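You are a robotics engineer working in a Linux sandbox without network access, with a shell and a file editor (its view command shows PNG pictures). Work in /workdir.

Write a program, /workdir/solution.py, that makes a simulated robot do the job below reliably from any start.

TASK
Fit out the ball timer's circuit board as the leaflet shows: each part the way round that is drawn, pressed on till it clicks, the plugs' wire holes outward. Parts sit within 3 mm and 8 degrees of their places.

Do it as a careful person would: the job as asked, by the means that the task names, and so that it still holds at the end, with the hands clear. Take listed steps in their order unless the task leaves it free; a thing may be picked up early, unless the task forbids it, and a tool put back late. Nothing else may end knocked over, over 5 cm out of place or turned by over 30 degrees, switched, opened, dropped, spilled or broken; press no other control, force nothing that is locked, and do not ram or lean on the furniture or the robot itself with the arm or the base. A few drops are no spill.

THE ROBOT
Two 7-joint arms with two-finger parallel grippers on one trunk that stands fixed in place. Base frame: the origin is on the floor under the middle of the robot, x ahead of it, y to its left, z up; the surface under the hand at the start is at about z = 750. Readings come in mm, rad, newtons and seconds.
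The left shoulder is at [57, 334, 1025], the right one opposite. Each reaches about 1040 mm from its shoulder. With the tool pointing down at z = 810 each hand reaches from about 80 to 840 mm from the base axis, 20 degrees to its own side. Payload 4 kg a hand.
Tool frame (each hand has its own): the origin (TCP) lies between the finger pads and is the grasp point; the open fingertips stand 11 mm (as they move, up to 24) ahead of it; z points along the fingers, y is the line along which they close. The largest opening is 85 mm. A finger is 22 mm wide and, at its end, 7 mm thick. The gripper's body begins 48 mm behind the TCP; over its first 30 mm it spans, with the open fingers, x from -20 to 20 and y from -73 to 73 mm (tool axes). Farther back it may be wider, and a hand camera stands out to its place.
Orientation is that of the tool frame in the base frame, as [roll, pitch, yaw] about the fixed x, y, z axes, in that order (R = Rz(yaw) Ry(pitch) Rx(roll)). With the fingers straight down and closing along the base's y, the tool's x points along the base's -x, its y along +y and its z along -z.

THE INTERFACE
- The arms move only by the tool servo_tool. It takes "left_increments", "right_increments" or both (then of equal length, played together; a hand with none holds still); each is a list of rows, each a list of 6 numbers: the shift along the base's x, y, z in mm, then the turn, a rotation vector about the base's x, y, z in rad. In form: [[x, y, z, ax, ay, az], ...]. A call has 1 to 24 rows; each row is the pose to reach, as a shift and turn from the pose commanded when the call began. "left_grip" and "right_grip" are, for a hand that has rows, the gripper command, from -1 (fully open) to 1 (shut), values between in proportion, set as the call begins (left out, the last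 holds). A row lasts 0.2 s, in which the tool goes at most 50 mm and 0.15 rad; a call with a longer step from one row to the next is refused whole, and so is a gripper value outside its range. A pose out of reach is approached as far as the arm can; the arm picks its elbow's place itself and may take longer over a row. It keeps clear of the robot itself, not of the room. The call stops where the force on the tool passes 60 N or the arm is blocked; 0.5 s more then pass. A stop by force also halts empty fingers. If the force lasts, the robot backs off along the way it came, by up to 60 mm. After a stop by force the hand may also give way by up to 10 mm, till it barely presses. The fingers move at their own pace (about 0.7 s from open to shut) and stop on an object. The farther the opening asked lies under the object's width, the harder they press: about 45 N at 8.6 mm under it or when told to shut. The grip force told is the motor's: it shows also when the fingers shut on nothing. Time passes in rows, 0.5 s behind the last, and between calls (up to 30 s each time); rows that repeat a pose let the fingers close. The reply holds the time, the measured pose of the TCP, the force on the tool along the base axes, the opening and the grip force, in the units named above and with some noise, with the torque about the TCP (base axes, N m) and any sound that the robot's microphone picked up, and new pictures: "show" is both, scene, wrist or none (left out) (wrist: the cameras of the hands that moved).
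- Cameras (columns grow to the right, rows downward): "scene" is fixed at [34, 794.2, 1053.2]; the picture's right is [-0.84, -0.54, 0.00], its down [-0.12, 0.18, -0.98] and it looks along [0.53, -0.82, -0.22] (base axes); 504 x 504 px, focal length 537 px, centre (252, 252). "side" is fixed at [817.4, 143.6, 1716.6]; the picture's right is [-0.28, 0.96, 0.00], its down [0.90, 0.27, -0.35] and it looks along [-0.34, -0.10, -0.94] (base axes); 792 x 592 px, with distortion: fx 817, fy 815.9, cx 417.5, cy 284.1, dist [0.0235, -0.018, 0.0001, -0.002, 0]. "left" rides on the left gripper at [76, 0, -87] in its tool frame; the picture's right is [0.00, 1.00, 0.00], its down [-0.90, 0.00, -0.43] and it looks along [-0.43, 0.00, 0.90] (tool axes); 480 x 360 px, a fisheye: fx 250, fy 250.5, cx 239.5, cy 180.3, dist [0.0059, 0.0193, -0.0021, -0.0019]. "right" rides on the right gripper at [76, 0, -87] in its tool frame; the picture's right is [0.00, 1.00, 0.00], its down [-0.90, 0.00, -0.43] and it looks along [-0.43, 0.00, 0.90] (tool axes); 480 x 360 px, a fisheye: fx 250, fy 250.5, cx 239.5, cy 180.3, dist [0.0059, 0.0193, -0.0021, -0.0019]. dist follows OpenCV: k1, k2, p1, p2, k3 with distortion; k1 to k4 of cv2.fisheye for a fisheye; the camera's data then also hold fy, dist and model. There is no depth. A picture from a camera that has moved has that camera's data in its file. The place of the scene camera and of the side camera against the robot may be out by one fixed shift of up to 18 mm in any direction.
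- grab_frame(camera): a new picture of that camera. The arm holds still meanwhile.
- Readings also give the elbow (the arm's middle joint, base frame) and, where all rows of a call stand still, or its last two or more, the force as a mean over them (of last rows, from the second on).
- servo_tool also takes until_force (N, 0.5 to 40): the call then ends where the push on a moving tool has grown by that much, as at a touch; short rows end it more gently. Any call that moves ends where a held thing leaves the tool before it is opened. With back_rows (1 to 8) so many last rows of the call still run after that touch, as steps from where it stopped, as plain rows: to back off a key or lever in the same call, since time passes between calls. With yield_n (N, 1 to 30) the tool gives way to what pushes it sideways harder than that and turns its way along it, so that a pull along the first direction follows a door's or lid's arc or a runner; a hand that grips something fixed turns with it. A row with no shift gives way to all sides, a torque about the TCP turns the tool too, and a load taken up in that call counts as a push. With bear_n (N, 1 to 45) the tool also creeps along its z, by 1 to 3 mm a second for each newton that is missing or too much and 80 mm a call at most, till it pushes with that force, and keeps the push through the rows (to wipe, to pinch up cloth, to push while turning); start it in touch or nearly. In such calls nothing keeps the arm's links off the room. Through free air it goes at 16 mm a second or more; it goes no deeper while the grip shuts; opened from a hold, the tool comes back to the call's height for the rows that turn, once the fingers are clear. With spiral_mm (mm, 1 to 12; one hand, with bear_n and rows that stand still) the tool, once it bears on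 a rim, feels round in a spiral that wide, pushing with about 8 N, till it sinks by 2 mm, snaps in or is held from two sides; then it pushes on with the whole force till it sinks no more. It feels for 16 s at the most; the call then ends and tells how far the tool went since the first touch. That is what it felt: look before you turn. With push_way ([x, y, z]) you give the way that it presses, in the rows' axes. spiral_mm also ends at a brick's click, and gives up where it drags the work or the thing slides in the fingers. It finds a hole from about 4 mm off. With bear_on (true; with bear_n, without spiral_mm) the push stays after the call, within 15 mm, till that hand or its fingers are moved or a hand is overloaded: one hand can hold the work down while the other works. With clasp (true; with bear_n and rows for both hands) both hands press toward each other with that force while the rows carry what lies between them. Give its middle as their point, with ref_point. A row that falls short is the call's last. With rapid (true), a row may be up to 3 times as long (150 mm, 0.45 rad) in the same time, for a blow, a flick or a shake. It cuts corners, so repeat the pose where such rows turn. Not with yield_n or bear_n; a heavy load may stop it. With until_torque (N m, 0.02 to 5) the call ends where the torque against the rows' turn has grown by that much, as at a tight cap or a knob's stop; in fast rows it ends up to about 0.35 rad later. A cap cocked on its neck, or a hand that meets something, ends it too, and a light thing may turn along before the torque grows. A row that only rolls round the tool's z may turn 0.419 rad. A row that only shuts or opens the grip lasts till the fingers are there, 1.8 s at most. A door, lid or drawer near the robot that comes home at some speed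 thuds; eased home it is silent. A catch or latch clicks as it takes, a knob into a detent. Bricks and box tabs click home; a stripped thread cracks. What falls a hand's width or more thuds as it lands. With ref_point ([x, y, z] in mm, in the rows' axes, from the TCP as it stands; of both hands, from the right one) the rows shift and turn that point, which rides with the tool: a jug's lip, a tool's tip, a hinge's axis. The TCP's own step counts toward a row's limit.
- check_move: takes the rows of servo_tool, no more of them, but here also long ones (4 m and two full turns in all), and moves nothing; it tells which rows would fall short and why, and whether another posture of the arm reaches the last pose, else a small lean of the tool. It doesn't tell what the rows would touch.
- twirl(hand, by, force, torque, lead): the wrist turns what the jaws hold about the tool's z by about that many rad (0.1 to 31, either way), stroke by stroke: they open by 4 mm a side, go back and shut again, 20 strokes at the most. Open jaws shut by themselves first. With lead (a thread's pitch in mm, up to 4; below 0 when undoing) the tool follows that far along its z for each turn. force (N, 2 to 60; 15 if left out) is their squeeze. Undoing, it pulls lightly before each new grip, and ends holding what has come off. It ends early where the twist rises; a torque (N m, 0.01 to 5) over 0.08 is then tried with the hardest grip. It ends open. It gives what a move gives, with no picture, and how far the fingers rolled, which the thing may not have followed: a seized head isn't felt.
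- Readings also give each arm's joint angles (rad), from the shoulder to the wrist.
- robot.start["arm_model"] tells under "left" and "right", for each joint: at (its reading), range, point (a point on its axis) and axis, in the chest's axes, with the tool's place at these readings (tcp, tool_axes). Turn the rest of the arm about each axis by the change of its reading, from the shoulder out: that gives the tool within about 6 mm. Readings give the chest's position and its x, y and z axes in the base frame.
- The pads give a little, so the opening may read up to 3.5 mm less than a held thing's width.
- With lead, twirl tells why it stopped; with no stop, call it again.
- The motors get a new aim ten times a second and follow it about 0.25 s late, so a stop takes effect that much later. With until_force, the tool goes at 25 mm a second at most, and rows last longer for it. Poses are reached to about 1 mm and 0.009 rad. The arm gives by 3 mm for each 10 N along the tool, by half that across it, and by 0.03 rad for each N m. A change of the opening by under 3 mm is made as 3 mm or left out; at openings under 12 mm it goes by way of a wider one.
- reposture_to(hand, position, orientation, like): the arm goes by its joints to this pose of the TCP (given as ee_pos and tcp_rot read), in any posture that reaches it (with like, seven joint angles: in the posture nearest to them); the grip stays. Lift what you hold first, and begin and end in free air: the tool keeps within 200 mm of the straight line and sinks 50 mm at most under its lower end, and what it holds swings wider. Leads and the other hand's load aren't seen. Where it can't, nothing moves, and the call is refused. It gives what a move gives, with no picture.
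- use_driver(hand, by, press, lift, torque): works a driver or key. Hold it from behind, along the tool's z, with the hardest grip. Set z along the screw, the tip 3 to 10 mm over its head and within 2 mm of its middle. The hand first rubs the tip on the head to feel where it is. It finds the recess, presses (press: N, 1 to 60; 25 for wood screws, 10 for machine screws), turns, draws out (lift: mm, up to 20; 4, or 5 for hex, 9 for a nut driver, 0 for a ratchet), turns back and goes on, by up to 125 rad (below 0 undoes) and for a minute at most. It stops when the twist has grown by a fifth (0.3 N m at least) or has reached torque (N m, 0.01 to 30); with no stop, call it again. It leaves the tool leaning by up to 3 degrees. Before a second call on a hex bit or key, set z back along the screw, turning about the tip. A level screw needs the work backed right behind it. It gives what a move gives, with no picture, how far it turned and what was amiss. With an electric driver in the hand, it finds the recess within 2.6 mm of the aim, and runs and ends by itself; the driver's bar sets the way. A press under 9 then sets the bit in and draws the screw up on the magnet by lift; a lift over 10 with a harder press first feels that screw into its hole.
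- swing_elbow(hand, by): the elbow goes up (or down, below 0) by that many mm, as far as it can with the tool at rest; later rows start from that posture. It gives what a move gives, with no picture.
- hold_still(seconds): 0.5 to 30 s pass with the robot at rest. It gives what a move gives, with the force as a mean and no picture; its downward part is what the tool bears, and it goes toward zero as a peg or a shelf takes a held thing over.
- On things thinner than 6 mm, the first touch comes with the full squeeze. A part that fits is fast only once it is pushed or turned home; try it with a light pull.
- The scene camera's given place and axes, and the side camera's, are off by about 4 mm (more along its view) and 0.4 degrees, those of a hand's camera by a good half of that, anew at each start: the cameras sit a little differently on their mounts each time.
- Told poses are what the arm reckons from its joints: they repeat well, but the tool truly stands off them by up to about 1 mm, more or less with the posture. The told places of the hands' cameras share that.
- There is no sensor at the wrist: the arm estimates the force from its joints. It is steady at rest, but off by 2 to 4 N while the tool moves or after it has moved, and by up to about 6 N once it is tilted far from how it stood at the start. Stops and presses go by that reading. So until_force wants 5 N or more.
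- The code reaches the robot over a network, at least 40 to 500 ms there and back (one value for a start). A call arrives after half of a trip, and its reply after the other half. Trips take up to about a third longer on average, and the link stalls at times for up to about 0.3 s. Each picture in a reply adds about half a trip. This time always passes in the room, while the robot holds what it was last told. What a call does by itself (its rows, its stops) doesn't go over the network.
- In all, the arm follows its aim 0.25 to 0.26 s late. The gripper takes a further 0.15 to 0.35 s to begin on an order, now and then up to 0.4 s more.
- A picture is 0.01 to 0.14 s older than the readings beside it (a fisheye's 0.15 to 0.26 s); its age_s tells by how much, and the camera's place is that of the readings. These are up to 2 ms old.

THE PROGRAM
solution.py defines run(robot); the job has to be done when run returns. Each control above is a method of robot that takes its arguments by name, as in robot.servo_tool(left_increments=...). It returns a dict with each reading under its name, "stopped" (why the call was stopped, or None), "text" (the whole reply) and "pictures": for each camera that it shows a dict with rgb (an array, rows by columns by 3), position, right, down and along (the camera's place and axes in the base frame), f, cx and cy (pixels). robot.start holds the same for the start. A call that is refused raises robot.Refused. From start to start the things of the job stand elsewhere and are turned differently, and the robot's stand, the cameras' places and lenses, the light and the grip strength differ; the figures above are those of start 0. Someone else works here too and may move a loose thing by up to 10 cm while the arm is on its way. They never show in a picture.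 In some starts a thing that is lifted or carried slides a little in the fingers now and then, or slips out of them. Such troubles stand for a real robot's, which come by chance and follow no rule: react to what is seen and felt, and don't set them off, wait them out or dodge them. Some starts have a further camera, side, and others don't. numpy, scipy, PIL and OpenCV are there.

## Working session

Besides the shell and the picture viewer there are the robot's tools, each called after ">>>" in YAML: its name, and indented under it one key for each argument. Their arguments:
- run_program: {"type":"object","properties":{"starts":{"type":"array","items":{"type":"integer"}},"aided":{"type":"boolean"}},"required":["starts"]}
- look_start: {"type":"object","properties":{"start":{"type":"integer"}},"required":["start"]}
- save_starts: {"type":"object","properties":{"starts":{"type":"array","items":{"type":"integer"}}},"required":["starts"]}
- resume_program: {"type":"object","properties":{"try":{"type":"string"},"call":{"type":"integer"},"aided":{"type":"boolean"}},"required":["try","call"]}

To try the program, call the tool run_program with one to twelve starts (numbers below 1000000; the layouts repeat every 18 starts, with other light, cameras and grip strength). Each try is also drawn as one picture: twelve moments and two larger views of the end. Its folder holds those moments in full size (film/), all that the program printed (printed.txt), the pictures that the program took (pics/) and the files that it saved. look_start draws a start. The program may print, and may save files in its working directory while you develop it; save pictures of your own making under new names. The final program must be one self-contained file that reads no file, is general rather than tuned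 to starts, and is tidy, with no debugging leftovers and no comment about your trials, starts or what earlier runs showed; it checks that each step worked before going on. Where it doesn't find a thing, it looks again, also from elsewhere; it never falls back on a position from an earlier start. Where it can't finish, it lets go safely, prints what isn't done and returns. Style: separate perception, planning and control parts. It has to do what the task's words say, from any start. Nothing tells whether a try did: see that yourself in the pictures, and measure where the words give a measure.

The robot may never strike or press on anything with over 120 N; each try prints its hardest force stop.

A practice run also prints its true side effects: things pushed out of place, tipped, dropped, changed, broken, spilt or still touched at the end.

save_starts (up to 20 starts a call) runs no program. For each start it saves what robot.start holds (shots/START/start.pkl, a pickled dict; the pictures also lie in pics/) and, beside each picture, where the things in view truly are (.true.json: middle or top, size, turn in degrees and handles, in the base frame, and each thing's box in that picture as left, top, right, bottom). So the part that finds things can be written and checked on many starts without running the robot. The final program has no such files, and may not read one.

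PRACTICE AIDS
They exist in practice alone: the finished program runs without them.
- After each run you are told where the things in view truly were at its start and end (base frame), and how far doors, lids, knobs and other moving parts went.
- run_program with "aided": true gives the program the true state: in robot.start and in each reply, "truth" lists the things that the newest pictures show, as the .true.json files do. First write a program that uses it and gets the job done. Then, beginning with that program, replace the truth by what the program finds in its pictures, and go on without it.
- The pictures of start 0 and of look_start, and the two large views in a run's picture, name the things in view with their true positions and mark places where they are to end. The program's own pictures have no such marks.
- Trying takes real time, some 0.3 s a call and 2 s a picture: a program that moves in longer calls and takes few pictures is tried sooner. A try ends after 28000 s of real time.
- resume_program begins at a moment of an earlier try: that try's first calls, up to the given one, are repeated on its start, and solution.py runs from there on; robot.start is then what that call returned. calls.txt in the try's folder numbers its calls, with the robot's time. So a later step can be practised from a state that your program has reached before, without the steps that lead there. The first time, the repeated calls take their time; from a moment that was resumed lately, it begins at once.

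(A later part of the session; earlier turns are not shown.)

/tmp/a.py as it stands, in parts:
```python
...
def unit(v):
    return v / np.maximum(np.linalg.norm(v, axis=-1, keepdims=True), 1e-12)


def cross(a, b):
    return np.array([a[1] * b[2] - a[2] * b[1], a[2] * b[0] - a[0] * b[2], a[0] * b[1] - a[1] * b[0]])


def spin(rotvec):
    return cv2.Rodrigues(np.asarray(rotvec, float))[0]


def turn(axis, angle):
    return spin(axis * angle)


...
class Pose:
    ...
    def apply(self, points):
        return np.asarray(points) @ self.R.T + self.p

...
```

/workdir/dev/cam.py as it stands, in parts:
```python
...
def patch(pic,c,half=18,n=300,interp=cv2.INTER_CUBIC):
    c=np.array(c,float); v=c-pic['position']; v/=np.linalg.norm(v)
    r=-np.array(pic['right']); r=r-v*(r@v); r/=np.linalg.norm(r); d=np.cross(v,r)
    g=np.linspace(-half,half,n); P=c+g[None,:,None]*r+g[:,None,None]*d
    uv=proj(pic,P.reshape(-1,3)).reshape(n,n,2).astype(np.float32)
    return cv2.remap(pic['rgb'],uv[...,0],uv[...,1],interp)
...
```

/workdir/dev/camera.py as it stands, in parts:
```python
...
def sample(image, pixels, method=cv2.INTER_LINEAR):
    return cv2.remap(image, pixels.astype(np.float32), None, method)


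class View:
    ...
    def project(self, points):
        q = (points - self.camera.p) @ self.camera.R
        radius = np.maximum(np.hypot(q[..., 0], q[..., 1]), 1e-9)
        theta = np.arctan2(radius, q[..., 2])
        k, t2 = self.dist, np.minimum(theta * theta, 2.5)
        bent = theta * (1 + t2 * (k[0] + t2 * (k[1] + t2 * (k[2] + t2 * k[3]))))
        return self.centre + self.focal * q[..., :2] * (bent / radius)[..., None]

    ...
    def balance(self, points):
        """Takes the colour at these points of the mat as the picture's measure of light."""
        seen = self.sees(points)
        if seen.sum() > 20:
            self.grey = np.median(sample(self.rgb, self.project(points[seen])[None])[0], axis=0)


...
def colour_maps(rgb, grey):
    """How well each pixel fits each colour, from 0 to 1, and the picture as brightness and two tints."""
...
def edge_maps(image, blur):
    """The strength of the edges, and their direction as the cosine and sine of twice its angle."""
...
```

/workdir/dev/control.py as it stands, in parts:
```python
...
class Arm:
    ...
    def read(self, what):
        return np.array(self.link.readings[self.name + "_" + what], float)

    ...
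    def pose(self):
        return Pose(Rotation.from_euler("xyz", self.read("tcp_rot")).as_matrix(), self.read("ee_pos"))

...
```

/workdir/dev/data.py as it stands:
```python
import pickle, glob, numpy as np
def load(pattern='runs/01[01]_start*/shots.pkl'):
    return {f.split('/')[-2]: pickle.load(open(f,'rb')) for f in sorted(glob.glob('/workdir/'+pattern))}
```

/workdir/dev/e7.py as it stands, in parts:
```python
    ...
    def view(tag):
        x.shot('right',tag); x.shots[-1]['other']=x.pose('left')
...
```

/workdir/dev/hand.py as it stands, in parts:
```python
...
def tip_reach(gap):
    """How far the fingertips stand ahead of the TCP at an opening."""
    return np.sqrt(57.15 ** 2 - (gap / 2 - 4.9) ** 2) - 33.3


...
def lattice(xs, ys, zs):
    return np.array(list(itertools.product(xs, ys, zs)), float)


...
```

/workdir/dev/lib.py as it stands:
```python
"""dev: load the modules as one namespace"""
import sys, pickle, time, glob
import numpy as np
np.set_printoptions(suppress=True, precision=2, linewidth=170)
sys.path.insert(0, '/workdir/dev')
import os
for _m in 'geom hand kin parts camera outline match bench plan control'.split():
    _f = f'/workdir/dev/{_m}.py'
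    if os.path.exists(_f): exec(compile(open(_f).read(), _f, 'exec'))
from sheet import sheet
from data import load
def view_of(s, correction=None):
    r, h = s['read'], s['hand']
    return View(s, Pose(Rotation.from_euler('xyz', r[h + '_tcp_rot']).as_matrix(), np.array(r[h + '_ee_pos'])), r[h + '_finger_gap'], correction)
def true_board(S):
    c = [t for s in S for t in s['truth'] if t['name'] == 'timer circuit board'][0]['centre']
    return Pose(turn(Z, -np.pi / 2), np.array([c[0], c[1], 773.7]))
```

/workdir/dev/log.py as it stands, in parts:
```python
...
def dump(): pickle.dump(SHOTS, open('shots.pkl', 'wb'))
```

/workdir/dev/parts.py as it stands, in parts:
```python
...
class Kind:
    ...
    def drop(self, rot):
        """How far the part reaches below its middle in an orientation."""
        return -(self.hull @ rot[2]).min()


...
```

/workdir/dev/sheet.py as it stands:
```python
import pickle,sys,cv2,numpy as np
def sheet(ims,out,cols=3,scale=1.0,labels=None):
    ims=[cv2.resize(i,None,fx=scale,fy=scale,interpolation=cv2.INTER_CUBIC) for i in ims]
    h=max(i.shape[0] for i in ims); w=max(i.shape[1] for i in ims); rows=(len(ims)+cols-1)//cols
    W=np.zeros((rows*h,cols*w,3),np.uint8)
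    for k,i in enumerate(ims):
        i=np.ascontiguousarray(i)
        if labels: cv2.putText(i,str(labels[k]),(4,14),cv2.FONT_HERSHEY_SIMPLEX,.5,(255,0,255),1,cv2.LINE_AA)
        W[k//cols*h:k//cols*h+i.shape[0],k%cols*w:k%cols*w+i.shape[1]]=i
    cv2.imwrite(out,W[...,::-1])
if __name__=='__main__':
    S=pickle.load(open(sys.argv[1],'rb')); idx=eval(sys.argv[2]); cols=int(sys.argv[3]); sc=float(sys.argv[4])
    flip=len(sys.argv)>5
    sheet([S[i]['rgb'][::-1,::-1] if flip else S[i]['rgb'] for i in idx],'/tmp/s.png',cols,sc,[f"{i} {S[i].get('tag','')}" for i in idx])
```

View /tmp/s.png

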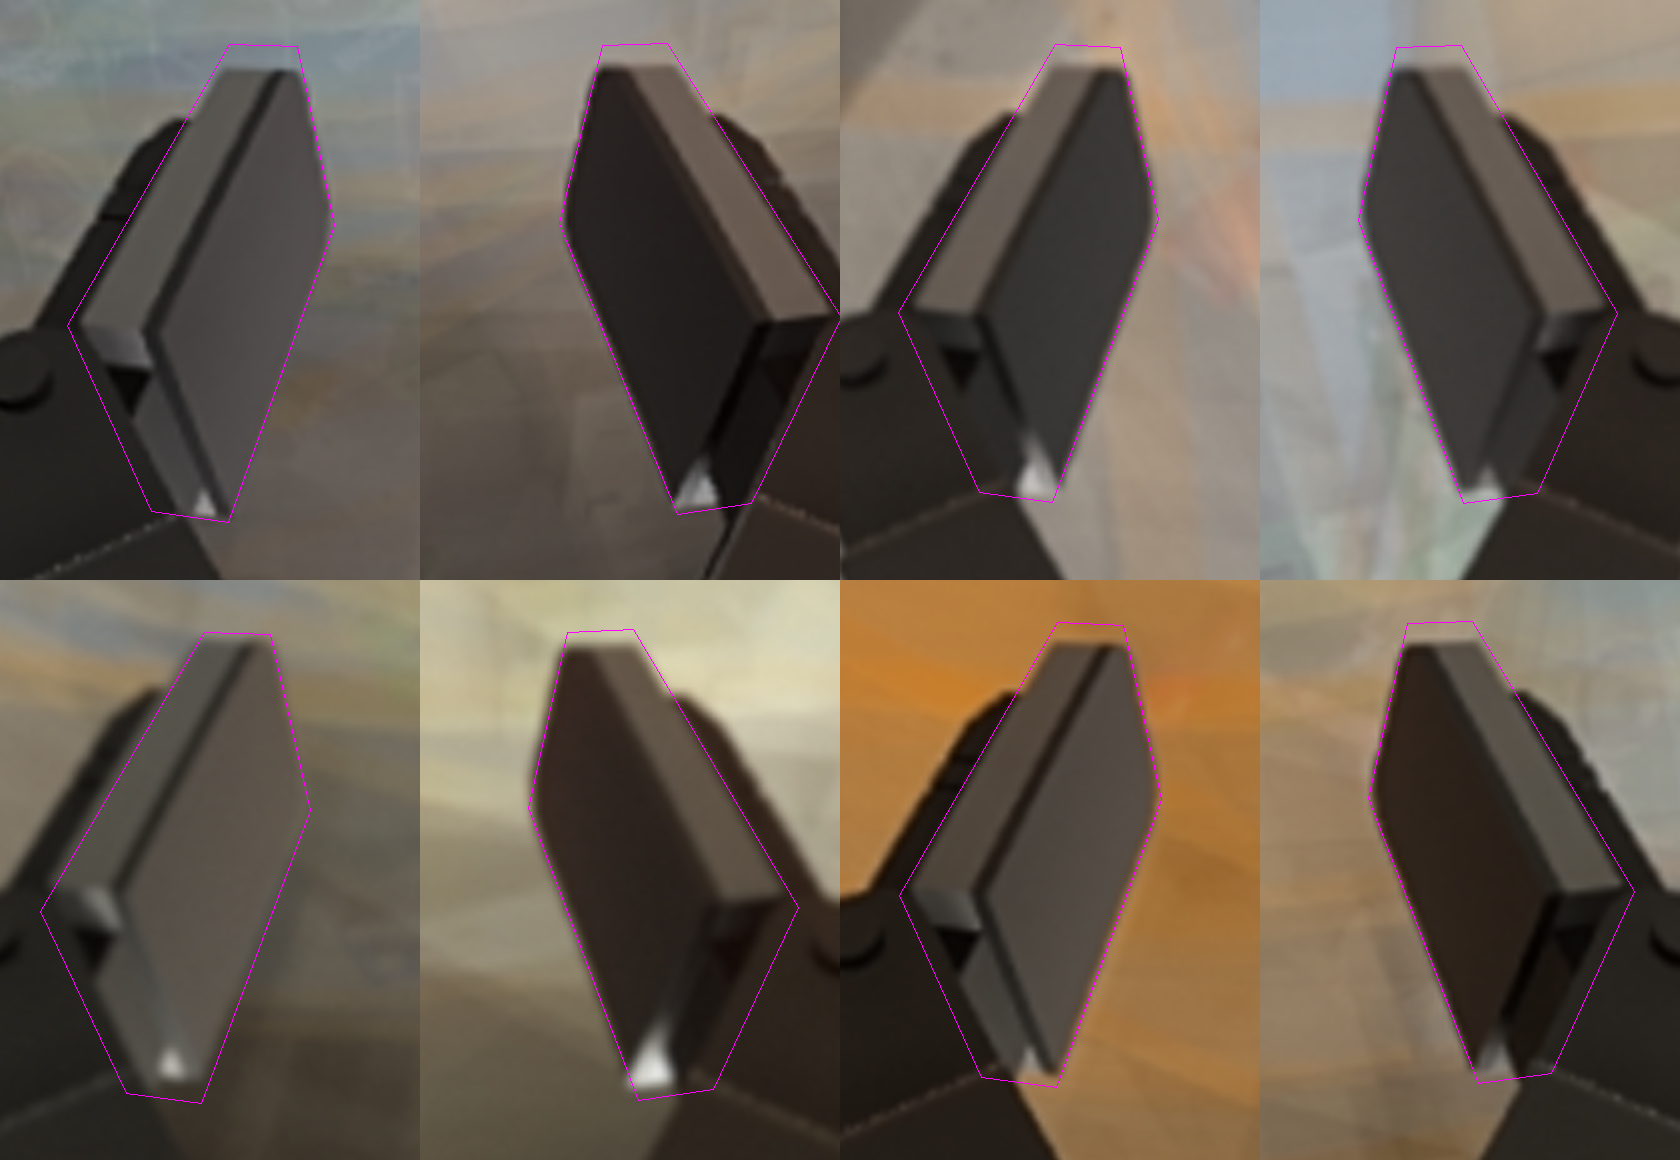

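```bash
cd /workdir; cat > dev/match.py <<'E'
class Patch:
    """The piece of a picture round a point, resampled square to the line of sight, to match a part's shape against."""

    EDGE_WORTH, COLOUR_BAR, EDGE_BAR = 1.6, 0.4, 0.35

    def __init__(self, view, middle, kind, search):
        self.view, self.middle, self.kind = view, middle, kind
        self.distance = np.linalg.norm(middle - view.camera.p)
        ahead = (middle - view.camera.p) / self.distance
        right = unit(cross(view.camera.R[:, 1], ahead))
        self.axes = np.array([right, cross(ahead, right), ahead])
        self.pitch = max(0.8 * self.distance / view.focal[0], kind.radius / 45)
        self.inner, self.outer = int((1.05 * kind.radius) / self.pitch) + 4, int(search / self.pitch) + 2
        steps = np.arange(-self.inner - self.outer, self.inner + self.outer + 1) * self.pitch
        pixels = view.project(middle + steps[:, None, None] * self.axes[1] + steps[:, None] * self.axes[0])
        self.rgb = sample(view.rgb, pixels, cv2.INTER_CUBIC)
        maps, tones = colour_maps(self.rgb, view.grey)
        strength, cosine, sine = edge_maps(tones, 0.8)
        sharp = strength / (cv2.GaussianBlur(strength, (0, 0), 3.5) + 0.02)
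        self.colours = sorted({colour for _, colour, _ in kind.faces})
        self.known = [k for k, colour in enumerate(self.colours) if colour in maps]
        layers = [(maps[self.colours[k]] - self.COLOUR_BAR) * self.pitch ** 2 for k in self.known]
        layers += [layer * self.EDGE_WORTH * self.pitch for layer in (sharp * cosine, sharp * sine, -self.EDGE_BAR + 0 * sine)]
        clear = cv2.erode(sample(view.clear, pixels), np.ones((3, 3)))
        self.layers = [(layer * clear).astype(np.float32) for layer in layers]
        self.corners = np.vstack([corners for corners, _, _ in kind.faces])
        self.ends = np.cumsum([0] + [len(corners) for corners, _, _ in kind.faces])
        self.normals = unit(np.array([cross(c[1] - c[0], c[2] - c[1]) for c, _, _ in kind.faces]))
        self.stacking = np.array([layer for _, _, layer in kind.faces])
        self.paint = np.array([[colour == other for other in self.colours] for _, colour, _ in kind.faces], np.float32)
        self.matt = np.array([0.25 if colour == "mirror" else 1.0 for _, colour, _ in kind.faces])[:, None]

    def pixels(self, offsets):
        local = offsets @ self.axes.T
        return local[..., :2] * self.distance / (self.distance + local[..., 2:]) / self.pitch

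    def sketch(self, rot):
        """The colours and edges that the part would show in an orientation."""
        eye = rot.T @ (self.view.camera.p - self.middle)
        facing = np.flatnonzero(((eye - self.corners[self.ends[:-1]]) * self.normals).sum(axis=1) > 0)
        order = facing[np.argsort(self.stacking[facing] * np.sign(eye[2]), kind="stable")]
        size = 2 * self.inner + 1
        corners = np.round(((self.pixels(self.corners @ rot.T) + self.inner) * 3 + 1) * 16).astype(np.int32)
        index = np.zeros((3 * size, 3 * size), np.uint8)
        for k in order.tolist():
            cv2.fillConvexPoly(index, corners[self.ends[k]:self.ends[k + 1]], k + 1, shift=4)
        looks = np.zeros((256, 1, len(self.colours) + 4), np.float32)
        looks[1:len(self.paint) + 1, 0] = np.c_[self.paint, 0.7 * self.normals, np.ones(len(self.paint))] * self.matt
        drawn = cv2.resize(looks[index, 0], (size, size), interpolation=cv2.INTER_AREA)
        strength, cosine, sine = edge_maps(drawn, 0.7)
        strength *= 0.65
        return [drawn[..., k] for k in self.known] + [strength * cosine, strength * sine, strength]

    def scores(self, rot, shifts):
        """How well the picture shows the part in an orientation at each shift, and what a clear match would score."""
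        sketch = self.sketch(rot)
        fit = sum(cv2.matchTemplate(layer, np.ascontiguousarray(drawn), cv2.TM_CCORR) for layer, drawn in zip(self.layers, sketch))
        area = sum(drawn.sum() for drawn in sketch[:-3]) * self.pitch ** 2
        full = (1 - self.COLOUR_BAR) * area + (1.5 - self.EDGE_BAR) * self.EDGE_WORTH * self.pitch * sketch[-1].sum()
        return sample(fit, (self.pixels(shifts) + self.outer)[None], cv2.INTER_CUBIC)[0], full


def best_place(patches, rot, places):
    """The best of some places for a part in an orientation, as (score, share of a clear match, pose)."""
    results = [patch.scores(rot, places - patch.middle) for patch in patches]
    total = sum(scores for scores, _ in results)
    best = total.argmax()
    return total[best], total[best] / sum(full for _, full in results), Pose(rot, places[best])


def grid(middle, reach, pitch, axes=(X, Y)):
    steps = np.arange(-int(reach / pitch), int(reach / pitch) + 1) * pitch
    return middle + np.array(list(itertools.product(steps, repeat=len(axes)))) @ np.array(axes)


def yaws(kind, rest, pitch):
    """The turns about the vertical that look different for a part lying this way."""
    upright = abs(rest[2, 2]) > 0.99
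    return np.arange(0, 2 * np.pi / (kind.ways if upright else 1) - 1e-6, 1 if upright and kind.round else pitch)


E
cat > /tmp/t2.py <<'E'
exec(open('/workdir/dev/lib.py').read())
D=load(); CAL={k:Pose(*v) for k,v in pickle.load(open('/tmp/cal.pkl','rb')).items()}
K={'display module':DISPLAY,'controller module':CONTROLLER,'relay':RELAY,'red lamp':RED_LAMP,'green lamp':GREEN_LAMP,'buzzer':BUZZER,'speed knob':KNOB,'yellow button cap':YELLOW_CAP,'white button cap':WHITE_CAP,'terminal plug':PLUG}
def cases(names=K):
    for r,S in D.items():
        B=true_board(S); G={}
        for i,s in enumerate(S):
            if s['tag'] in names: G.setdefault(tuple(s['target']['centre']),[]).append(s)
        for c,ss in G.items():
            t=ss[0]['target']
            if r=='011_start24' and t['name']=='display module': continue
            V=[view_of(s,CAL[r,s['hand']]) for s in ss]
            for w in V: w.balance(B.apply(lattice(np.linspace(-330,330,45),np.linspace(-170,70,18),[-16.7])))
            yield r,t,K[t['name']],V,ss
def overlay(p,pose,n=170):
    sk=p.sketch(pose.R); sh=p.pixels(pose.p-p.middle); k=2*p.inner+1
    M=np.float32([[1,0,-p.outer-sh[0]],[0,1,-p.outer-sh[1]]])
    im=cv2.resize(cv2.warpAffine(p.rgb,M,(k,k),flags=cv2.INTER_CUBIC).clip(0,255).astype(np.uint8),(n,n),interpolation=cv2.INTER_CUBIC)
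    kind=p.kind; eye=pose.R.T@(p.view.camera.p-p.middle); c=((p.pixels(p.corners@pose.R.T)+p.inner+.5)*n/k-.5)
    for j in np.flatnonzero(((eye - p.corners[p.ends[:-1]]) * p.normals).sum(axis=1) > 0):
        if p.ends[j+1]-p.ends[j]>4 or not kind.round: cv2.polylines(im,[np.round(c[p.ends[j]:p.ends[j+1]]*8).astype(np.int32)],True,(255,0,255),1,cv2.LINE_AA,3)
    if kind.round: cv2.polylines(im,[cv2.convexHull(np.round(c*8).astype(np.int32))],True,(255,0,255),1,cv2.LINE_AA,3)
    return im
if __name__=='__main__':
  ims=[];lab=[]
  for name in (sys.argv[1].split(',') if len(sys.argv)>1 else K):
    for r,t,kind,V,ss in cases([name]):
        t0=time.time(); c=np.array(t['centre']); floor=757 if t['foot_top_z'][0]>752 else 750
        P=[Patch(v,c,kind,8) for v in V[:2]]; res=[]
        for ri,rest in enumerate(kind.rests):
            pl=grid(np.r_[c[:2],floor+kind.drop(rest)],5,.5)
            pl=np.vstack([pl+Z*dz for dz in (-1,0,1)])
            for y in yaws(kind,rest,np.radians(10)): res.append((*best_place(P,turn(Z,y)@rest,pl),ri,y))
        res.sort(key=lambda x:-x[0]); b=res[0]
        per=360/(kind.ways if abs(kind.rests[b[3]][2,2])>.99 else 1)
        riv=[x for x in res if x[3]!=b[3] or abs((np.degrees(x[4]-b[4])+per/2)%per-per/2)>35][0]
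        fine=max((best_place(P,turn(Z,d)@b[2].R,grid(b[2].p,2.5,.25,(X,Y,Z))) for d in np.radians([-6,-4,-2,0,2,4,6])),key=lambda x:x[0])
        yaw=np.degrees(np.arctan2(fine[2].R[1,0],fine[2].R[0,0]))
        print(f"{r[9:]} {ss[0]['hand'][0]} {name[:10]:10} tilt {t['tilt']:3} rest {b[3]} dyaw {(yaw-t['yaw']+per/2)%per-per/2:6.1f} dp {fine[2].p-c} score {fine[0]:.0f} q {fine[1]:.2f} rival rest {riv[3]} dy {np.degrees(riv[4]-b[4]):4.0f} margin {b[0]-riv[0]:.0f} {1-riv[0]/b[0]:.2f}  {time.time()-t0:.1f}s")
        ims.append(overlay(P[0],fine[2])); lab.append(r[9:])
  sheet(ims,'/tmp/s.png',10,1,lab)
E
python3 /tmp/t2.py
```

```text
19 l display mo tilt  14 rest 0 dyaw   -1.0 dp [-0.5   0.25 -1.  ] score 657 q 0.22 rival rest 0 dy  190 margin 290 0.70  1.7s
26 l display mo tilt   0 rest 0 dyaw    1.0 dp [-1.   -2.25  2.5 ] score 1205 q 0.39 rival rest 0 dy  180 margin 441 0.62  1.8s
20 l display mo tilt   0 rest 0 dyaw    1.0 dp [-0.75 -0.5   2.25] score 1328 q 0.42 rival rest 0 dy -180 margin 364 0.43  1.7s
21 l display mo tilt   0 rest 0 dyaw   -0.0 dp [ 0.   -1.    1.25] score 1301 q 0.44 rival rest 0 dy -180 margin 416 0.32  1.8s
23 l display mo tilt   0 rest 0 dyaw   -1.0 dp [-0.5  -0.25  2.  ] score 1247 q 0.41 rival rest 0 dy -180 margin 359 0.35  1.8s
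25 l display mo tilt   0 rest 0 dyaw   -0.0 dp [ 0.   -0.5   0.75] score 1235 q 0.39 rival rest 0 dy -180 margin 253 0.29  1.8s
30 l display mo tilt   0 rest 0 dyaw    0.0 dp [-0.25 -0.25  3.5 ] score 1202 q 0.40 rival rest 0 dy  180 margin 552 0.57  1.8s
32 l display mo tilt   0 rest 0 dyaw   -1.0 dp [-0.75 -2.25  0.25] score 1177 q 0.37 rival rest 0 dy -180 margin 221 0.30  1.8s
33 l display mo tilt   0 rest 0 dyaw   -1.0 dp [ 0.25 -2.    2.75] score 1275 q 0.41 rival rest 0 dy -180 margin 270 0.27  1.8s
19 r controller tilt   0 rest 0 dyaw   -1.0 dp [-0.5   0.    1.25] score 1203 q 0.51 rival rest 0 dy  180 margin 505 0.59  2.0s
26 r controller tilt   0 rest 0 dyaw   -1.0 dp [ 0.   1.5 -1.5] score 909 q 0.41 rival rest 0 dy  180 margin 532 0.59  2.0s
20 r controller tilt   0 rest 0 dyaw    1.0 dp [-0.5   0.25  1.25] score 1047 q 0.47 rival rest 0 dy  180 margin 528 0.60  1.8s
21 r controller tilt   0 rest 0 dyaw    1.0 dp [-0.75  0.25  2.  ] score 1185 q 0.51 rival rest 0 dy  180 margin 601 0.55  1.8s
23 r controller tilt   0 rest 0 dyaw   -1.0 dp [0.5  0.5  1.25] score 1258 q 0.55 rival rest 0 dy  180 margin 577 0.53  1.8s
24 r controller tilt   0 rest 0 dyaw    0.0 dp [-0.75  1.75  0.  ] score 915 q 0.41 rival rest 0 dy  180 margin 450 0.68  2.0s
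25 r controller tilt   0 rest 0 dyaw    0.0 dp [-1.25  1.25  1.  ] score 1008 q 0.44 rival rest 0 dy  180 margin 509 0.63  2.0s
30 r controller tilt   0 rest 0 dyaw   -1.0 dp [-0.5   0.75  2.25] score 936 q 0.40 rival rest 0 dy  180 margin 516 0.58  1.9s
32 r controller tilt   0 rest 0 dyaw    1.0 dp [2.   0.25 1.25] score 1189 q 0.50 rival rest 0 dy -180 margin 526 0.52  2.1s
33 r controller tilt   0 rest 0 dyaw   -1.0 dp [ 0.   -0.25  2.5 ] score 1257 q 0.57 rival rest 0 dy  180 margin 487 0.59  2.1s
19 r relay      tilt   0 rest 0 dyaw    0.0 dp [-0.25  0.25  1.5 ] score 656 q 0.62 rival rest 3 dy    0 margin 3 0.00  1.4s
19 r relay      tilt   0 rest 0 dyaw    0.0 dp [ 0.25 -0.25  1.75] score 661 q 0.66 rival rest 3 dy    0 margin 22 0.03  1.4s
26 r relay      tilt   0 rest 3 dyaw  179.0 dp [0.75 0.5  0.5 ] score 612 q 0.69 rival rest 2 dy  180 margin 1 0.00  1.4s
26 r relay      tilt   0 rest 2 dyaw   -0.0 dp [0.   1.25 0.5 ] score 626 q 0.74 rival rest 3 dy -180 margin 0 0.00  1.3s
20 r relay      tilt   0 rest 0 dyaw   -0.0 dp [-0.75  0.5   0.25] score 612 q 0.59 rival rest 3 dy -180 margin 9 0.02  1.2s
20 r relay      tilt   0 rest 0 dyaw    1.0 dp [-0.5  0.5  1. ] score 622 q 0.62 rival rest 3 dy -180 margin 19 0.03  1.2s
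21 r relay      tilt   0 rest 0 dyaw   -0.0 dp [-0.75  0.5   1.25] score 643 q 0.62 rival rest 3 dy    0 margin 47 0.08  1.2s
21 l relay      tilt   0 rest 3 dyaw -180.0 dp [-0.25 -0.5   1.75] score 668 q 0.77 rival rest 2 dy  180 margin 1 0.00  1.2s
23 r relay      tilt   0 rest 0 dyaw   -1.0 dp [ 0.75 -0.25  1.5 ] score 690 q 0.65 rival rest 3 dy -180 margin 2 0.00  1.2s
23 r relay      tilt   0 rest 3 dyaw -179.0 dp [ 1.   -0.5   1.75] score 690 q 0.77 rival rest 2 dy -180 margin 1 0.00  1.2s
24 r relay      tilt   0 rest 3 dyaw -180.0 dp [-0.75  0.    0.75] score 709 q 0.79 rival rest 2 dy -180 margin 1 0.00  1.3s
24 r relay      tilt   0 rest 3 dyaw   -0.0 dp [-0.5   0.25  1.5 ] score 649 q 0.74 rival rest 2 dy -180 margin 1 0.00  1.3s
25 r relay      tilt   0 rest 3 dyaw    0.0 dp [-1.25  1.25  1.25] score 674 q 0.71 rival rest 2 dy -180 margin 2 0.00  1.3s
25 r relay      tilt   0 rest 3 dyaw    0.0 dp [-1.    0.25  0.75] score 593 q 0.67 rival rest 2 dy  180 margin 2 0.00  1.4s
30 r relay      tilt   0 rest 3 dyaw -179.0 dp [-1.    2.    2.25] score 539 q 0.64 rival rest 2 dy  180 margin 2 0.00  1.4s
30 r relay      tilt   0 rest 2 dyaw -180.0 dp [-0.75  1.75  3.  ] score 678 q 0.71 rival rest 3 dy  180 margin 2 0.00  1.4s
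32 r relay      tilt   0 rest 0 dyaw   -0.0 dp [0.5  0.25 1.75] score 443 q 0.44 rival rest 3 dy -180 margin 6 0.01  1.4s
32 r relay      tilt   0 rest 0 dyaw   -1.0 dp [0.5  0.25 1.  ] score 612 q 0.63 rival rest 3 dy -180 margin 41 0.07  1.4s
33 r relay      tilt   0 rest 0 dyaw   -0.0 dp [0.5  0.   2.25] score 646 q 0.61 rival rest 1 dy -180 margin 57 0.09  1.3s
33 r relay      tilt   0 rest 0 dyaw    1.0 dp [0.5 1.  2. ] score 663 q 0.65 rival rest 3 dy    0 margin 19 0.03  1.3s
19 l red lamp   tilt 104 rest 1 dyaw -132.0 dp [ 0.75 -0.75  0.16] score 434 q 0.79 rival rest 1 dy  160 margin 187 0.45  0.2s
26 l red lamp   tilt 104 rest 1 dyaw  131.0 dp [-0.5  -1.25  0.41] score 362 q 0.64 rival rest 1 dy -190 margin 158 0.45  0.2s
20 r red lamp   tilt 104 rest 1 dyaw  131.0 dp [-0.25  0.75  0.91] score 443 q 0.79 rival rest 1 dy -170 margin 183 0.42  0.2s
21 l red lamp   tilt 104 rest 1 dyaw -131.0 dp [-0.5  -2.25  0.66] score 446 q 0.81 rival rest 1 dy  200 margin 223 0.52  0.2s
23 l red lamp   tilt 104 rest 1 dyaw -130.0 dp [ 0.25 -0.5   0.91] score 448 q 0.81 rival rest 1 dy  190 margin 201 0.47  0.2s
24 l red lamp   tilt 104 rest 1 dyaw  130.0 dp [ 0.5  -0.75  1.41] score 453 q 0.80 rival rest 1 dy -180 margin 169 0.38  0.2s
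25 l red lamp   tilt 104 rest 1 dyaw -133.0 dp [-0.5   0.5   0.66] score 439 q 0.80 rival rest 0 dy  -50 margin 226 0.53  0.2s
30 l red lamp   tilt 104 rest 1 dyaw  132.0 dp [-1.   -0.75  1.16] score 437 q 0.76 rival rest 1 dy -190 margin 170 0.39  0.2s
32 l red lamp   tilt 104 rest 1 dyaw  130.0 dp [-0.5  -2.75  0.41] score 427 q 0.73 rival rest 1 dy -190 margin 183 0.43  0.2s
33 l red lamp   tilt 104 rest 1 dyaw  129.0 dp [-0.25 -3.    1.16] score 400 q 0.70 rival rest 1 dy -190 margin 151 0.39  0.2s
19 r green lamp tilt 104 rest 1 dyaw  132.0 dp [0.25 0.   1.16] score 443 q 0.81 rival rest 1 dy -170 margin 192 0.45  0.2s
26 r green lamp tilt 104 rest 1 dyaw  130.0 dp [ 0.5  -0.5  -0.59] score 369 q 0.65 rival rest 1 dy -190 margin 115 0.32  0.2s
20 r green lamp tilt 104 rest 1 dyaw  130.0 dp [-1.    0.25  0.41] score 437 q 0.78 rival rest 1 dy -200 margin 172 0.41  0.2s
21 r green lamp tilt 104 rest 1 dyaw  130.0 dp [-0.75  0.25  1.41] score 445 q 0.79 rival rest 1 dy -170 margin 173 0.40  0.2s
23 r green lamp tilt 104 rest 1 dyaw -103.0 dp [0.5  0.   2.16] score 363 q 0.66 rival rest 1 dy  190 margin 149 0.42  0.2s
24 r green lamp tilt   0 rest 0 dyaw    5.0 dp [-1.25 -0.5   0.75] score 203 q 0.43 rival rest 1 dy   90 margin 141 0.70  0.2s
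25 r green lamp tilt 104 rest 1 dyaw -176.0 dp [-1.    1.    0.41] score 274 q 0.50 rival rest 1 dy  190 margin 136 0.51  0.2s
30 r green lamp tilt 104 rest 1 dyaw -130.0 dp [-0.5   1.5   2.16] score 362 q 0.62 rival rest 1 dy  160 margin 150 0.42  0.2s
32 r green lamp tilt 104 rest 1 dyaw -129.0 dp [0.25 0.5  1.16] score 408 q 0.71 rival rest 1 dy -170 margin 170 0.44  0.2s
33 l green lamp tilt 104 rest 1 dyaw  132.0 dp [-0.5  -3.    1.16] score 451 q 0.79 rival rest 1 dy -150 margin 188 0.43  0.2s
19 r buzzer     tilt   0 rest 0 dyaw   -7.0 dp [0.   0.   1.25] score 159 q 0.25 rival rest 1 dy    0 margin 14 0.09  0.2s
26 l buzzer     tilt 180 rest 1 dyaw   -3.0 dp [-1.25 -1.25  1.  ] score 291 q 0.49 rival rest 0 dy    0 margin 24 0.08  0.2s
20 l buzzer     tilt   0 rest 0 dyaw    0.0 dp [-0.5  -0.25  1.  ] score 374 q 0.61 rival rest 1 dy    0 margin 31 0.08  0.2s
21 l buzzer     tilt   0 rest 0 dyaw    0.0 dp [-0.25 -1.5   0.5 ] score 357 q 0.57 rival rest 1 dy    0 margin 22 0.06  0.2s
23 l buzzer     tilt   0 rest 0 dyaw   -6.0 dp [-0.5  0.   1.5] score 346 q 0.56 rival rest 1 dy    0 margin 20 0.06  0.2s
24 l buzzer     tilt   0 rest 0 dyaw   -5.0 dp [-0.5 -0.5  1. ] score 432 q 0.69 rival rest 1 dy    0 margin 24 0.06  0.2s
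25 r buzzer     tilt   0 rest 0 dyaw    7.0 dp [-0.75  0.25  1.5 ] score 261 q 0.42 rival rest 1 dy    0 margin 23 0.09  0.2s
30 l buzzer     tilt   0 rest 0 dyaw    2.0 dp [-0.75 -0.75  1.  ] score 404 q 0.65 rival rest 1 dy    0 margin 29 0.07  0.2s
32 l buzzer     tilt   0 rest 0 dyaw    2.0 dp [-0.25 -3.    0.25] score 369 q 0.59 rival rest 1 dy    0 margin 16 0.04  0.2s
33 r buzzer     tilt   0 rest 0 dyaw   -5.0 dp [0.5  0.75 1.75] score 340 q 0.54 rival rest 1 dy    0 margin 20 0.06  0.2s
19 l speed knob tilt   0 rest 1 dyaw    0.0 dp [-0.5  -2.25 -2.5 ] score 438 q 0.71 rival rest 0 dy    0 margin 17 0.04  0.2s
26 l speed knob tilt   0 rest 0 dyaw    6.0 dp [-1.25 -2.    1.25] score 369 q 0.68 rival rest 1 dy    0 margin 3 0.01  0.3s
20 l speed knob tilt   0 rest 1 dyaw   -2.0 dp [-1.   -1.75 -1.25] score 444 q 0.72 rival rest 0 dy    0 margin 29 0.07  0.2s
21 l speed knob tilt   0 rest 1 dyaw    1.0 dp [ 0.25 -1.    1.5 ] score 443 q 0.72 rival rest 0 dy    0 margin 12 0.03  0.3s
23 l speed knob tilt   0 rest 1 dyaw    3.0 dp [-0.5  -0.75  0.5 ] score 462 q 0.75 rival rest 0 dy    0 margin 18 0.04  0.2s
24 l speed knob tilt   0 rest 1 dyaw   -2.0 dp [-0.75 -0.75 -0.75] score 473 q 0.77 rival rest 0 dy    0 margin 53 0.11  0.2s
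25 l speed knob tilt   0 rest 1 dyaw   -1.0 dp [-0.25 -0.75 -1.25] score 440 q 0.72 rival rest 0 dy    0 margin 19 0.04  0.2s
30 l speed knob tilt   0 rest 1 dyaw    7.0 dp [-0.75 -1.75 -0.5 ] score 401 q 0.65 rival rest 0 dy    0 margin 5 0.01  0.2s
32 l speed knob tilt   0 rest 1 dyaw    7.0 dp [-0.5  -3.   -0.75] score 400 q 0.65 rival rest 0 dy    0 margin 11 0.03  0.3s
33 l speed knob tilt   0 rest 1 dyaw    4.0 dp [-0.25 -3.   -0.5 ] score 445 q 0.72 rival rest 0 dy    0 margin 21 0.05  0.2s
19 r yellow but tilt   0 rest 0 dyaw    0.0 dp [0.   0.25 2.  ] score 425 q 0.74 rival rest 2 dy  270 margin 41 0.10  0.3s
26 r yellow but tilt   0 rest 0 dyaw    0.0 dp [0.5 0.5 1. ] score 414 q 0.72 rival rest 2 dy  270 margin 34 0.08  0.3s
20 l yellow but tilt   0 rest 0 dyaw    1.0 dp [-0.75  0.    2.  ] score 443 q 0.79 rival rest 2 dy  260 margin 35 0.08  0.3s
21 l yellow but tilt   0 rest 0 dyaw   -2.0 dp [-0.5  -2.25  0.5 ] score 361 q 0.65 rival rest 2 dy  270 margin 30 0.09  0.3s
23 l yellow but tilt   0 rest 0 dyaw    0.0 dp [-0.25 -0.25  2.75] score 428 q 0.79 rival rest 2 dy    0 margin 29 0.07  0.3s
24 l yellow but tilt   0 rest 0 dyaw    1.0 dp [ 0.   -0.25  2.5 ] score 477 q 0.85 rival rest 1 dy    0 margin 48 0.10  0.3s
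25 l yellow but tilt   0 rest 0 dyaw    0.0 dp [-0.75 -0.25  1.25] score 393 q 0.72 rival rest 2 dy  270 margin 32 0.08  0.3s
30 l yellow but tilt   0 rest 0 dyaw    0.0 dp [-0.5 -0.5  2.5] score 406 q 0.76 rival rest 2 dy  270 margin 34 0.09  0.3s
32 r yellow but tilt   0 rest 0 dyaw    0.0 dp [0.5 0.  2. ] score 453 q 0.81 rival rest 2 dy    0 margin 43 0.10  0.3s
33 l yellow but tilt   0 rest 0 dyaw    1.0 dp [ 0.25 -2.5   1.75] score 423 q 0.78 rival rest 1 dy    0 margin 49 0.12  0.3s
19 r white butt tilt   0 rest 0 dyaw    2.0 dp [-0.25  0.    1.5 ] score 355 q 0.63 rival rest 1 dy    0 margin 51 0.15  0.3s
26 l white butt tilt   0 rest 0 dyaw   -2.0 dp [-1.5  -1.25  0.75] score 424 q 0.80 rival rest 1 dy    0 margin 50 0.13  0.3s
20 l white butt tilt  90 rest 2 dyaw  114.0 dp [-0.25 -0.25  0.75] score 301 q 0.59 rival rest 2 dy -180 margin 7 0.02  0.3s
21 l white butt tilt   0 rest 0 dyaw   -1.0 dp [-0.5  -1.75  0.75] score 448 q 0.88 rival rest 1 dy    0 margin 53 0.12  0.3s
23 l white butt tilt   0 rest 0 dyaw    0.0 dp [-0.75 -0.5   1.5 ] score 340 q 0.66 rival rest 1 dy    0 margin 51 0.15  0.3s
24 l white butt tilt   0 rest 0 dyaw    2.0 dp [-0.75 -0.5   1.75] score 392 q 0.73 rival rest 1 dy    0 margin 52 0.14  0.3s
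25 l white butt tilt   0 rest 0 dyaw    0.0 dp [ 0. -1.  1.] score 362 q 0.65 rival rest 1 dy    0 margin 53 0.15  0.3s
30 l white butt tilt   0 rest 0 dyaw    0.0 dp [-0.5  -0.75  2.5 ] score 417 q 0.81 rival rest 2 dy  270 margin 45 0.11  0.3s
32 l white butt tilt   0 rest 0 dyaw   -1.0 dp [-0.75 -2.5   0.75] score 215 q 0.41 rival rest 1 dy    0 margin 35 0.17  0.3s
33 l white butt tilt   0 rest 0 dyaw   -2.0 dp [ 0.75 -2.75  2.  ] score 394 q 0.76 rival rest 1 dy    0 margin 50 0.13  0.3s
19 r terminal p tilt   0 rest 0 dyaw    1.0 dp [-0.5  0.   1.5] score 646 q 0.77 rival rest 4 dy    0 margin 29 0.04  1.3s
19 r terminal p tilt   0 rest 0 dyaw    0.0 dp [-0.25  0.25  2.  ] score 627 q 0.77 rival rest 4 dy    0 margin 31 0.05  1.3s
26 r terminal p tilt   0 rest 4 dyaw    0.0 dp [ 0.    1.   -0.75] score 545 q 0.72 rival rest 4 dy  180 margin 1 0.00  1.3s
26 r terminal p tilt   0 rest 0 dyaw    1.0 dp [0.5 0.5 1. ] score 544 q 0.62 rival rest 4 dy    0 margin 4 0.01  1.3s
20 r terminal p tilt   0 rest 0 dyaw    1.0 dp [-0.5  0.5  1.5] score 634 q 0.71 rival rest 4 dy -180 margin 12 0.02  1.3s
20 r terminal p tilt   0 rest 0 dyaw    1.0 dp [-0.75  0.75  1.5 ] score 650 q 0.75 rival rest 4 dy    0 margin 26 0.04  1.2s
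21 r terminal p tilt   0 rest 0 dyaw   -1.0 dp [-0.5   0.5   1.75] score 378 q 0.47 rival rest 4 dy    0 margin 26 0.08  1.2s
21 r terminal p tilt   0 rest 0 dyaw    0.0 dp [0.   1.   2.25] score 658 q 0.74 rival rest 4 dy  180 margin 42 0.07  1.2s
23 r terminal p tilt   0 rest 0 dyaw    1.0 dp [0.5 0.  2.5] score 576 q 0.70 rival rest 4 dy  -10 margin 20 0.04  1.2s
23 r terminal p tilt   0 rest 0 dyaw   -0.0 dp [ 0.75 -0.25  2.  ] score 691 q 0.79 rival rest 4 dy    0 margin 42 0.06  1.2s
24 r terminal p tilt   0 rest 0 dyaw    2.0 dp [-0.75  0.5   0.5 ] score 626 q 0.78 rival rest 4 dy    0 margin 58 0.10  1.2s
24 l terminal p tilt   0 rest 0 dyaw    1.0 dp [0.5 0.5 4. ] score 675 q 0.76 rival rest 2 dy  180 margin 32 0.06  1.2s
25 r terminal p tilt   0 rest 4 dyaw    0.0 dp [-0.25  2.5   1.  ] score 616 q 0.78 rival rest 4 dy  180 margin 2 0.00  1.2s
25 r terminal p tilt   0 rest 0 dyaw    0.0 dp [-1.25  0.5   2.  ] score 619 q 0.73 rival rest 4 dy    0 margin 11 0.02  1.2s
30 r terminal p tilt  90 rest 3 dyaw -179.0 dp [-0.75  2.5   2.  ] score 395 q 0.53 rival rest 2 dy  180 margin 2 0.00  1.2s
30 l terminal p tilt   0 rest 0 dyaw    0.0 dp [-0.75 -0.5   2.  ] score 515 q 0.58 rival rest 4 dy    0 margin 7 0.01  1.1s
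32 r terminal p tilt   0 rest 0 dyaw    1.0 dp [0.75 0.5  1.5 ] score 532 q 0.60 rival rest 4 dy    0 margin 3 0.01  1.2s
32 r terminal p tilt   0 rest 0 dyaw    0.0 dp [0.5  0.25 2.  ] score 606 q 0.76 rival rest 4 dy    0 margin 25 0.04  1.1s
33 r terminal p tilt   0 rest 0 dyaw    0.0 dp [0.25 0.5  3.25] score 644 q 0.74 rival rest 2 dy  180 margin 10 0.02  1.2s
33 r terminal p tilt   0 rest 0 dyaw    1.0 dp [0.75 1.   3.  ] score 641 q 0.71 rival rest 4 dy -180 margin 7 0.01  1.2s
```

```bash
cd /workdir; cat > /tmp/t3.py <<'E'
sys_argv=None
exec(open('/tmp/t2.py').read().split("if __name__")[0])
# per camera: mount from parts' truth (small parts), then mean finger picture in corrected rays
from scipy.optimize import least_squares
obs={}
for r,t,kind,V,ss in cases(['relay','yellow button cap','white button cap','terminal plug','buzzer']):
    if t['tilt']: continue
    c=np.array(t['centre']); c[2]=t['foot_top_z'][0]+kind.size[2]/2; R=turn(Z,np.radians(t['yaw']))
    for v,s in zip(V,ss):
        p=Patch(v,c,kind,8); b=best_place([p],R,grid(c,5,.1,p.axes[:2]))
        obs.setdefault((r,s['hand']),[]).append((s,c,v.project(b[2].p)))
T={}
for k,o in obs.items():
    W=[view_of(s) for s,_,_ in o]
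    def res(x):
        out=[]
        for w,(s,c,uv) in zip(W,o):
            w.camera=w.told@Pose(spin(x[3:]),x[:3]); out.append((w.project(c)-uv)/.8)
        return np.r_[np.ravel(out),x[:3]/3,x[3:]/.003]
    f=least_squares(res,np.zeros(6),x_scale=[1,1,1,.002,.002,.002]); T[k]=f.x
    print(k,len(o),f.x[:3],np.degrees(f.x[3:]),'finger',CAL[k].p,'diff',CAL[k].p-f.x[:3],'rms',np.std(f.fun[:-6]).round(2))
pickle.dump(T,open('/tmp/tcal.pkl','wb'))
d=np.array([CAL[k].p-x[:3] for k,x in T.items()]); print(d.mean(0),d.std(0))
ims=[]
for k,x in T.items():
    V=[view_of(s,Pose(spin(x[3:]),x[:3])) for s in D[k[0]] if s['hand']==k[1]]; v=V[0]; im=np.mean([w.rgb for w in V],0)
    xs=np.arange(-20,20,.05); zs=np.arange(20,-30,-.05)
    row=[]
    for sg in (1,-1):
        P=np.stack(np.broadcast_arrays(xs[None],sg*v.gap/2,zs[:,None]+tip_reach(v.gap)-10),-1); row.append(sample(im,v.project(v.tool.apply(P)),cv2.INTER_CUBIC))
    ims.append(np.hstack(row))
m=np.mean(ims,0); m=((m/m.max())**.7*255).astype(np.uint8)
for o in (0,800): cv2.rectangle(m,(o+180,200),(o+620,950),(255,0,255),1)
cv2.imwrite('/tmp/s.png',m[...,::-1])
E
python3 /tmp/t3.py
```

```text
('010_start19', 'right') 14 [-3.15  0.66  4.22] [-0.01 -0.04  0.05] finger [-3.45  1.47  3.07] diff [-0.3   0.8  -1.15] rms 0.35
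('010_start26', 'right') 10 [1.13 0.78 2.8 ] [-0.01  0.03 -0.17] finger [0.42 0.4  2.48] diff [-0.71 -0.38 -0.32] rms 0.6
('010_start26', 'left') 2 [-1.7   0.73  1.34] [-0.01 -0.02 -0.01] finger [-0.14  1.95  1.56] diff [1.56 1.22 0.22] rms 0.13
('011_start20', 'right') 8 [-0.6   4.63 -1.3 ] [-0.05 -0.01  0.05] finger [-0.88  5.79 -1.89] diff [-0.28  1.16 -0.59] rms 0.39
('011_start20', 'left') 4 [2.76 0.54 2.8 ] [-0.01  0.03  0.02] finger [2.67 1.54 2.2 ] diff [-0.09  1.   -0.6 ] rms 0.42
('011_start21', 'right') 8 [ 2.72  0.85 -0.9 ] [-0.01  0.03 -0.  ] finger [ 2.19  1.54 -2.4 ] diff [-0.53  0.69 -1.5 ] rms 0.42
('011_start21', 'left') 8 [0.92 1.23 0.1 ] [-0.01 -0.    0.12] finger [1.75 2.66 0.07] diff [ 0.83  1.43 -0.03] rms 0.69
('011_start23', 'right') 8 [2.23 0.82 2.18] [-0.01  0.03 -0.  ] finger [2.68 1.01 0.51] diff [ 0.44  0.2  -1.66] rms 0.32
('011_start23', 'left') 6 [1.89 1.44 3.01] [-0.02  0.02 -0.01] finger [1.91 2.57 2.06] diff [ 0.02  1.13 -0.95] rms 0.21
('011_start24', 'right') 6 [0.66 0.23 0.5 ] [-0.    0.    0.04] finger [ 1.23  0.56 -0.01] diff [ 0.56  0.33 -0.51] rms 0.45
('011_start24', 'left') 8 [ 1.87  2.2  -0.09] [-0.02  0.02  0.01] finger [ 1.89  3.31 -1.78] diff [ 0.01  1.1  -1.68] rms 0.57
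('011_start25', 'right') 10 [-0.04 -2.33  2.91] [ 0.02  0.01 -0.07] finger [ 0.65 -0.75  2.53] diff [ 0.69  1.58 -0.38] rms 0.9
('011_start25', 'left') 6 [-1.    1.44  3.  ] [-0.02 -0.01 -0.05] finger [-0.6   2.28  2.91] diff [ 0.4   0.84 -0.08] rms 0.56
('011_start30', 'right') 4 [ 0.34 -0.96 -0.75] [ 0.01 -0.    0.08] finger [-0.56  1.48 -2.75] diff [-0.89  2.44 -2.  ] rms 0.34
('011_start30', 'left') 8 [ 0.88 -1.41  1.35] [ 0.01  0.01 -0.04] finger [ 1.04 -0.09  0.21] diff [ 0.17  1.32 -1.14] rms 0.34
('011_start32', 'right') 10 [-1.19  1.15  2.66] [-0.01 -0.01 -0.05] finger [-1.58  1.23  1.26] diff [-0.38  0.08 -1.41] rms 0.4
('011_start32', 'left') 6 [-0.9  -1.07 -0.57] [ 0.01 -0.   -0.05] finger [ 0.14  0.97 -0.05] diff [1.04 2.04 0.52] rms 1.11
('011_start33', 'right') 10 [0.47 0.6  5.76] [-0.01  0.02 -0.11] finger [-0.4   1.44  3.8 ] diff [-0.87  0.84 -1.95] rms 0.65
('011_start33', 'left') 6 [ 0.3  -1.99  3.79] [ 0.02 -0.    0.06] finger [1.54 0.39 3.62] diff [ 1.25  2.38 -0.17] rms 0.87
[ 0.15  1.06 -0.81] [0.69 0.72 0.74]
```

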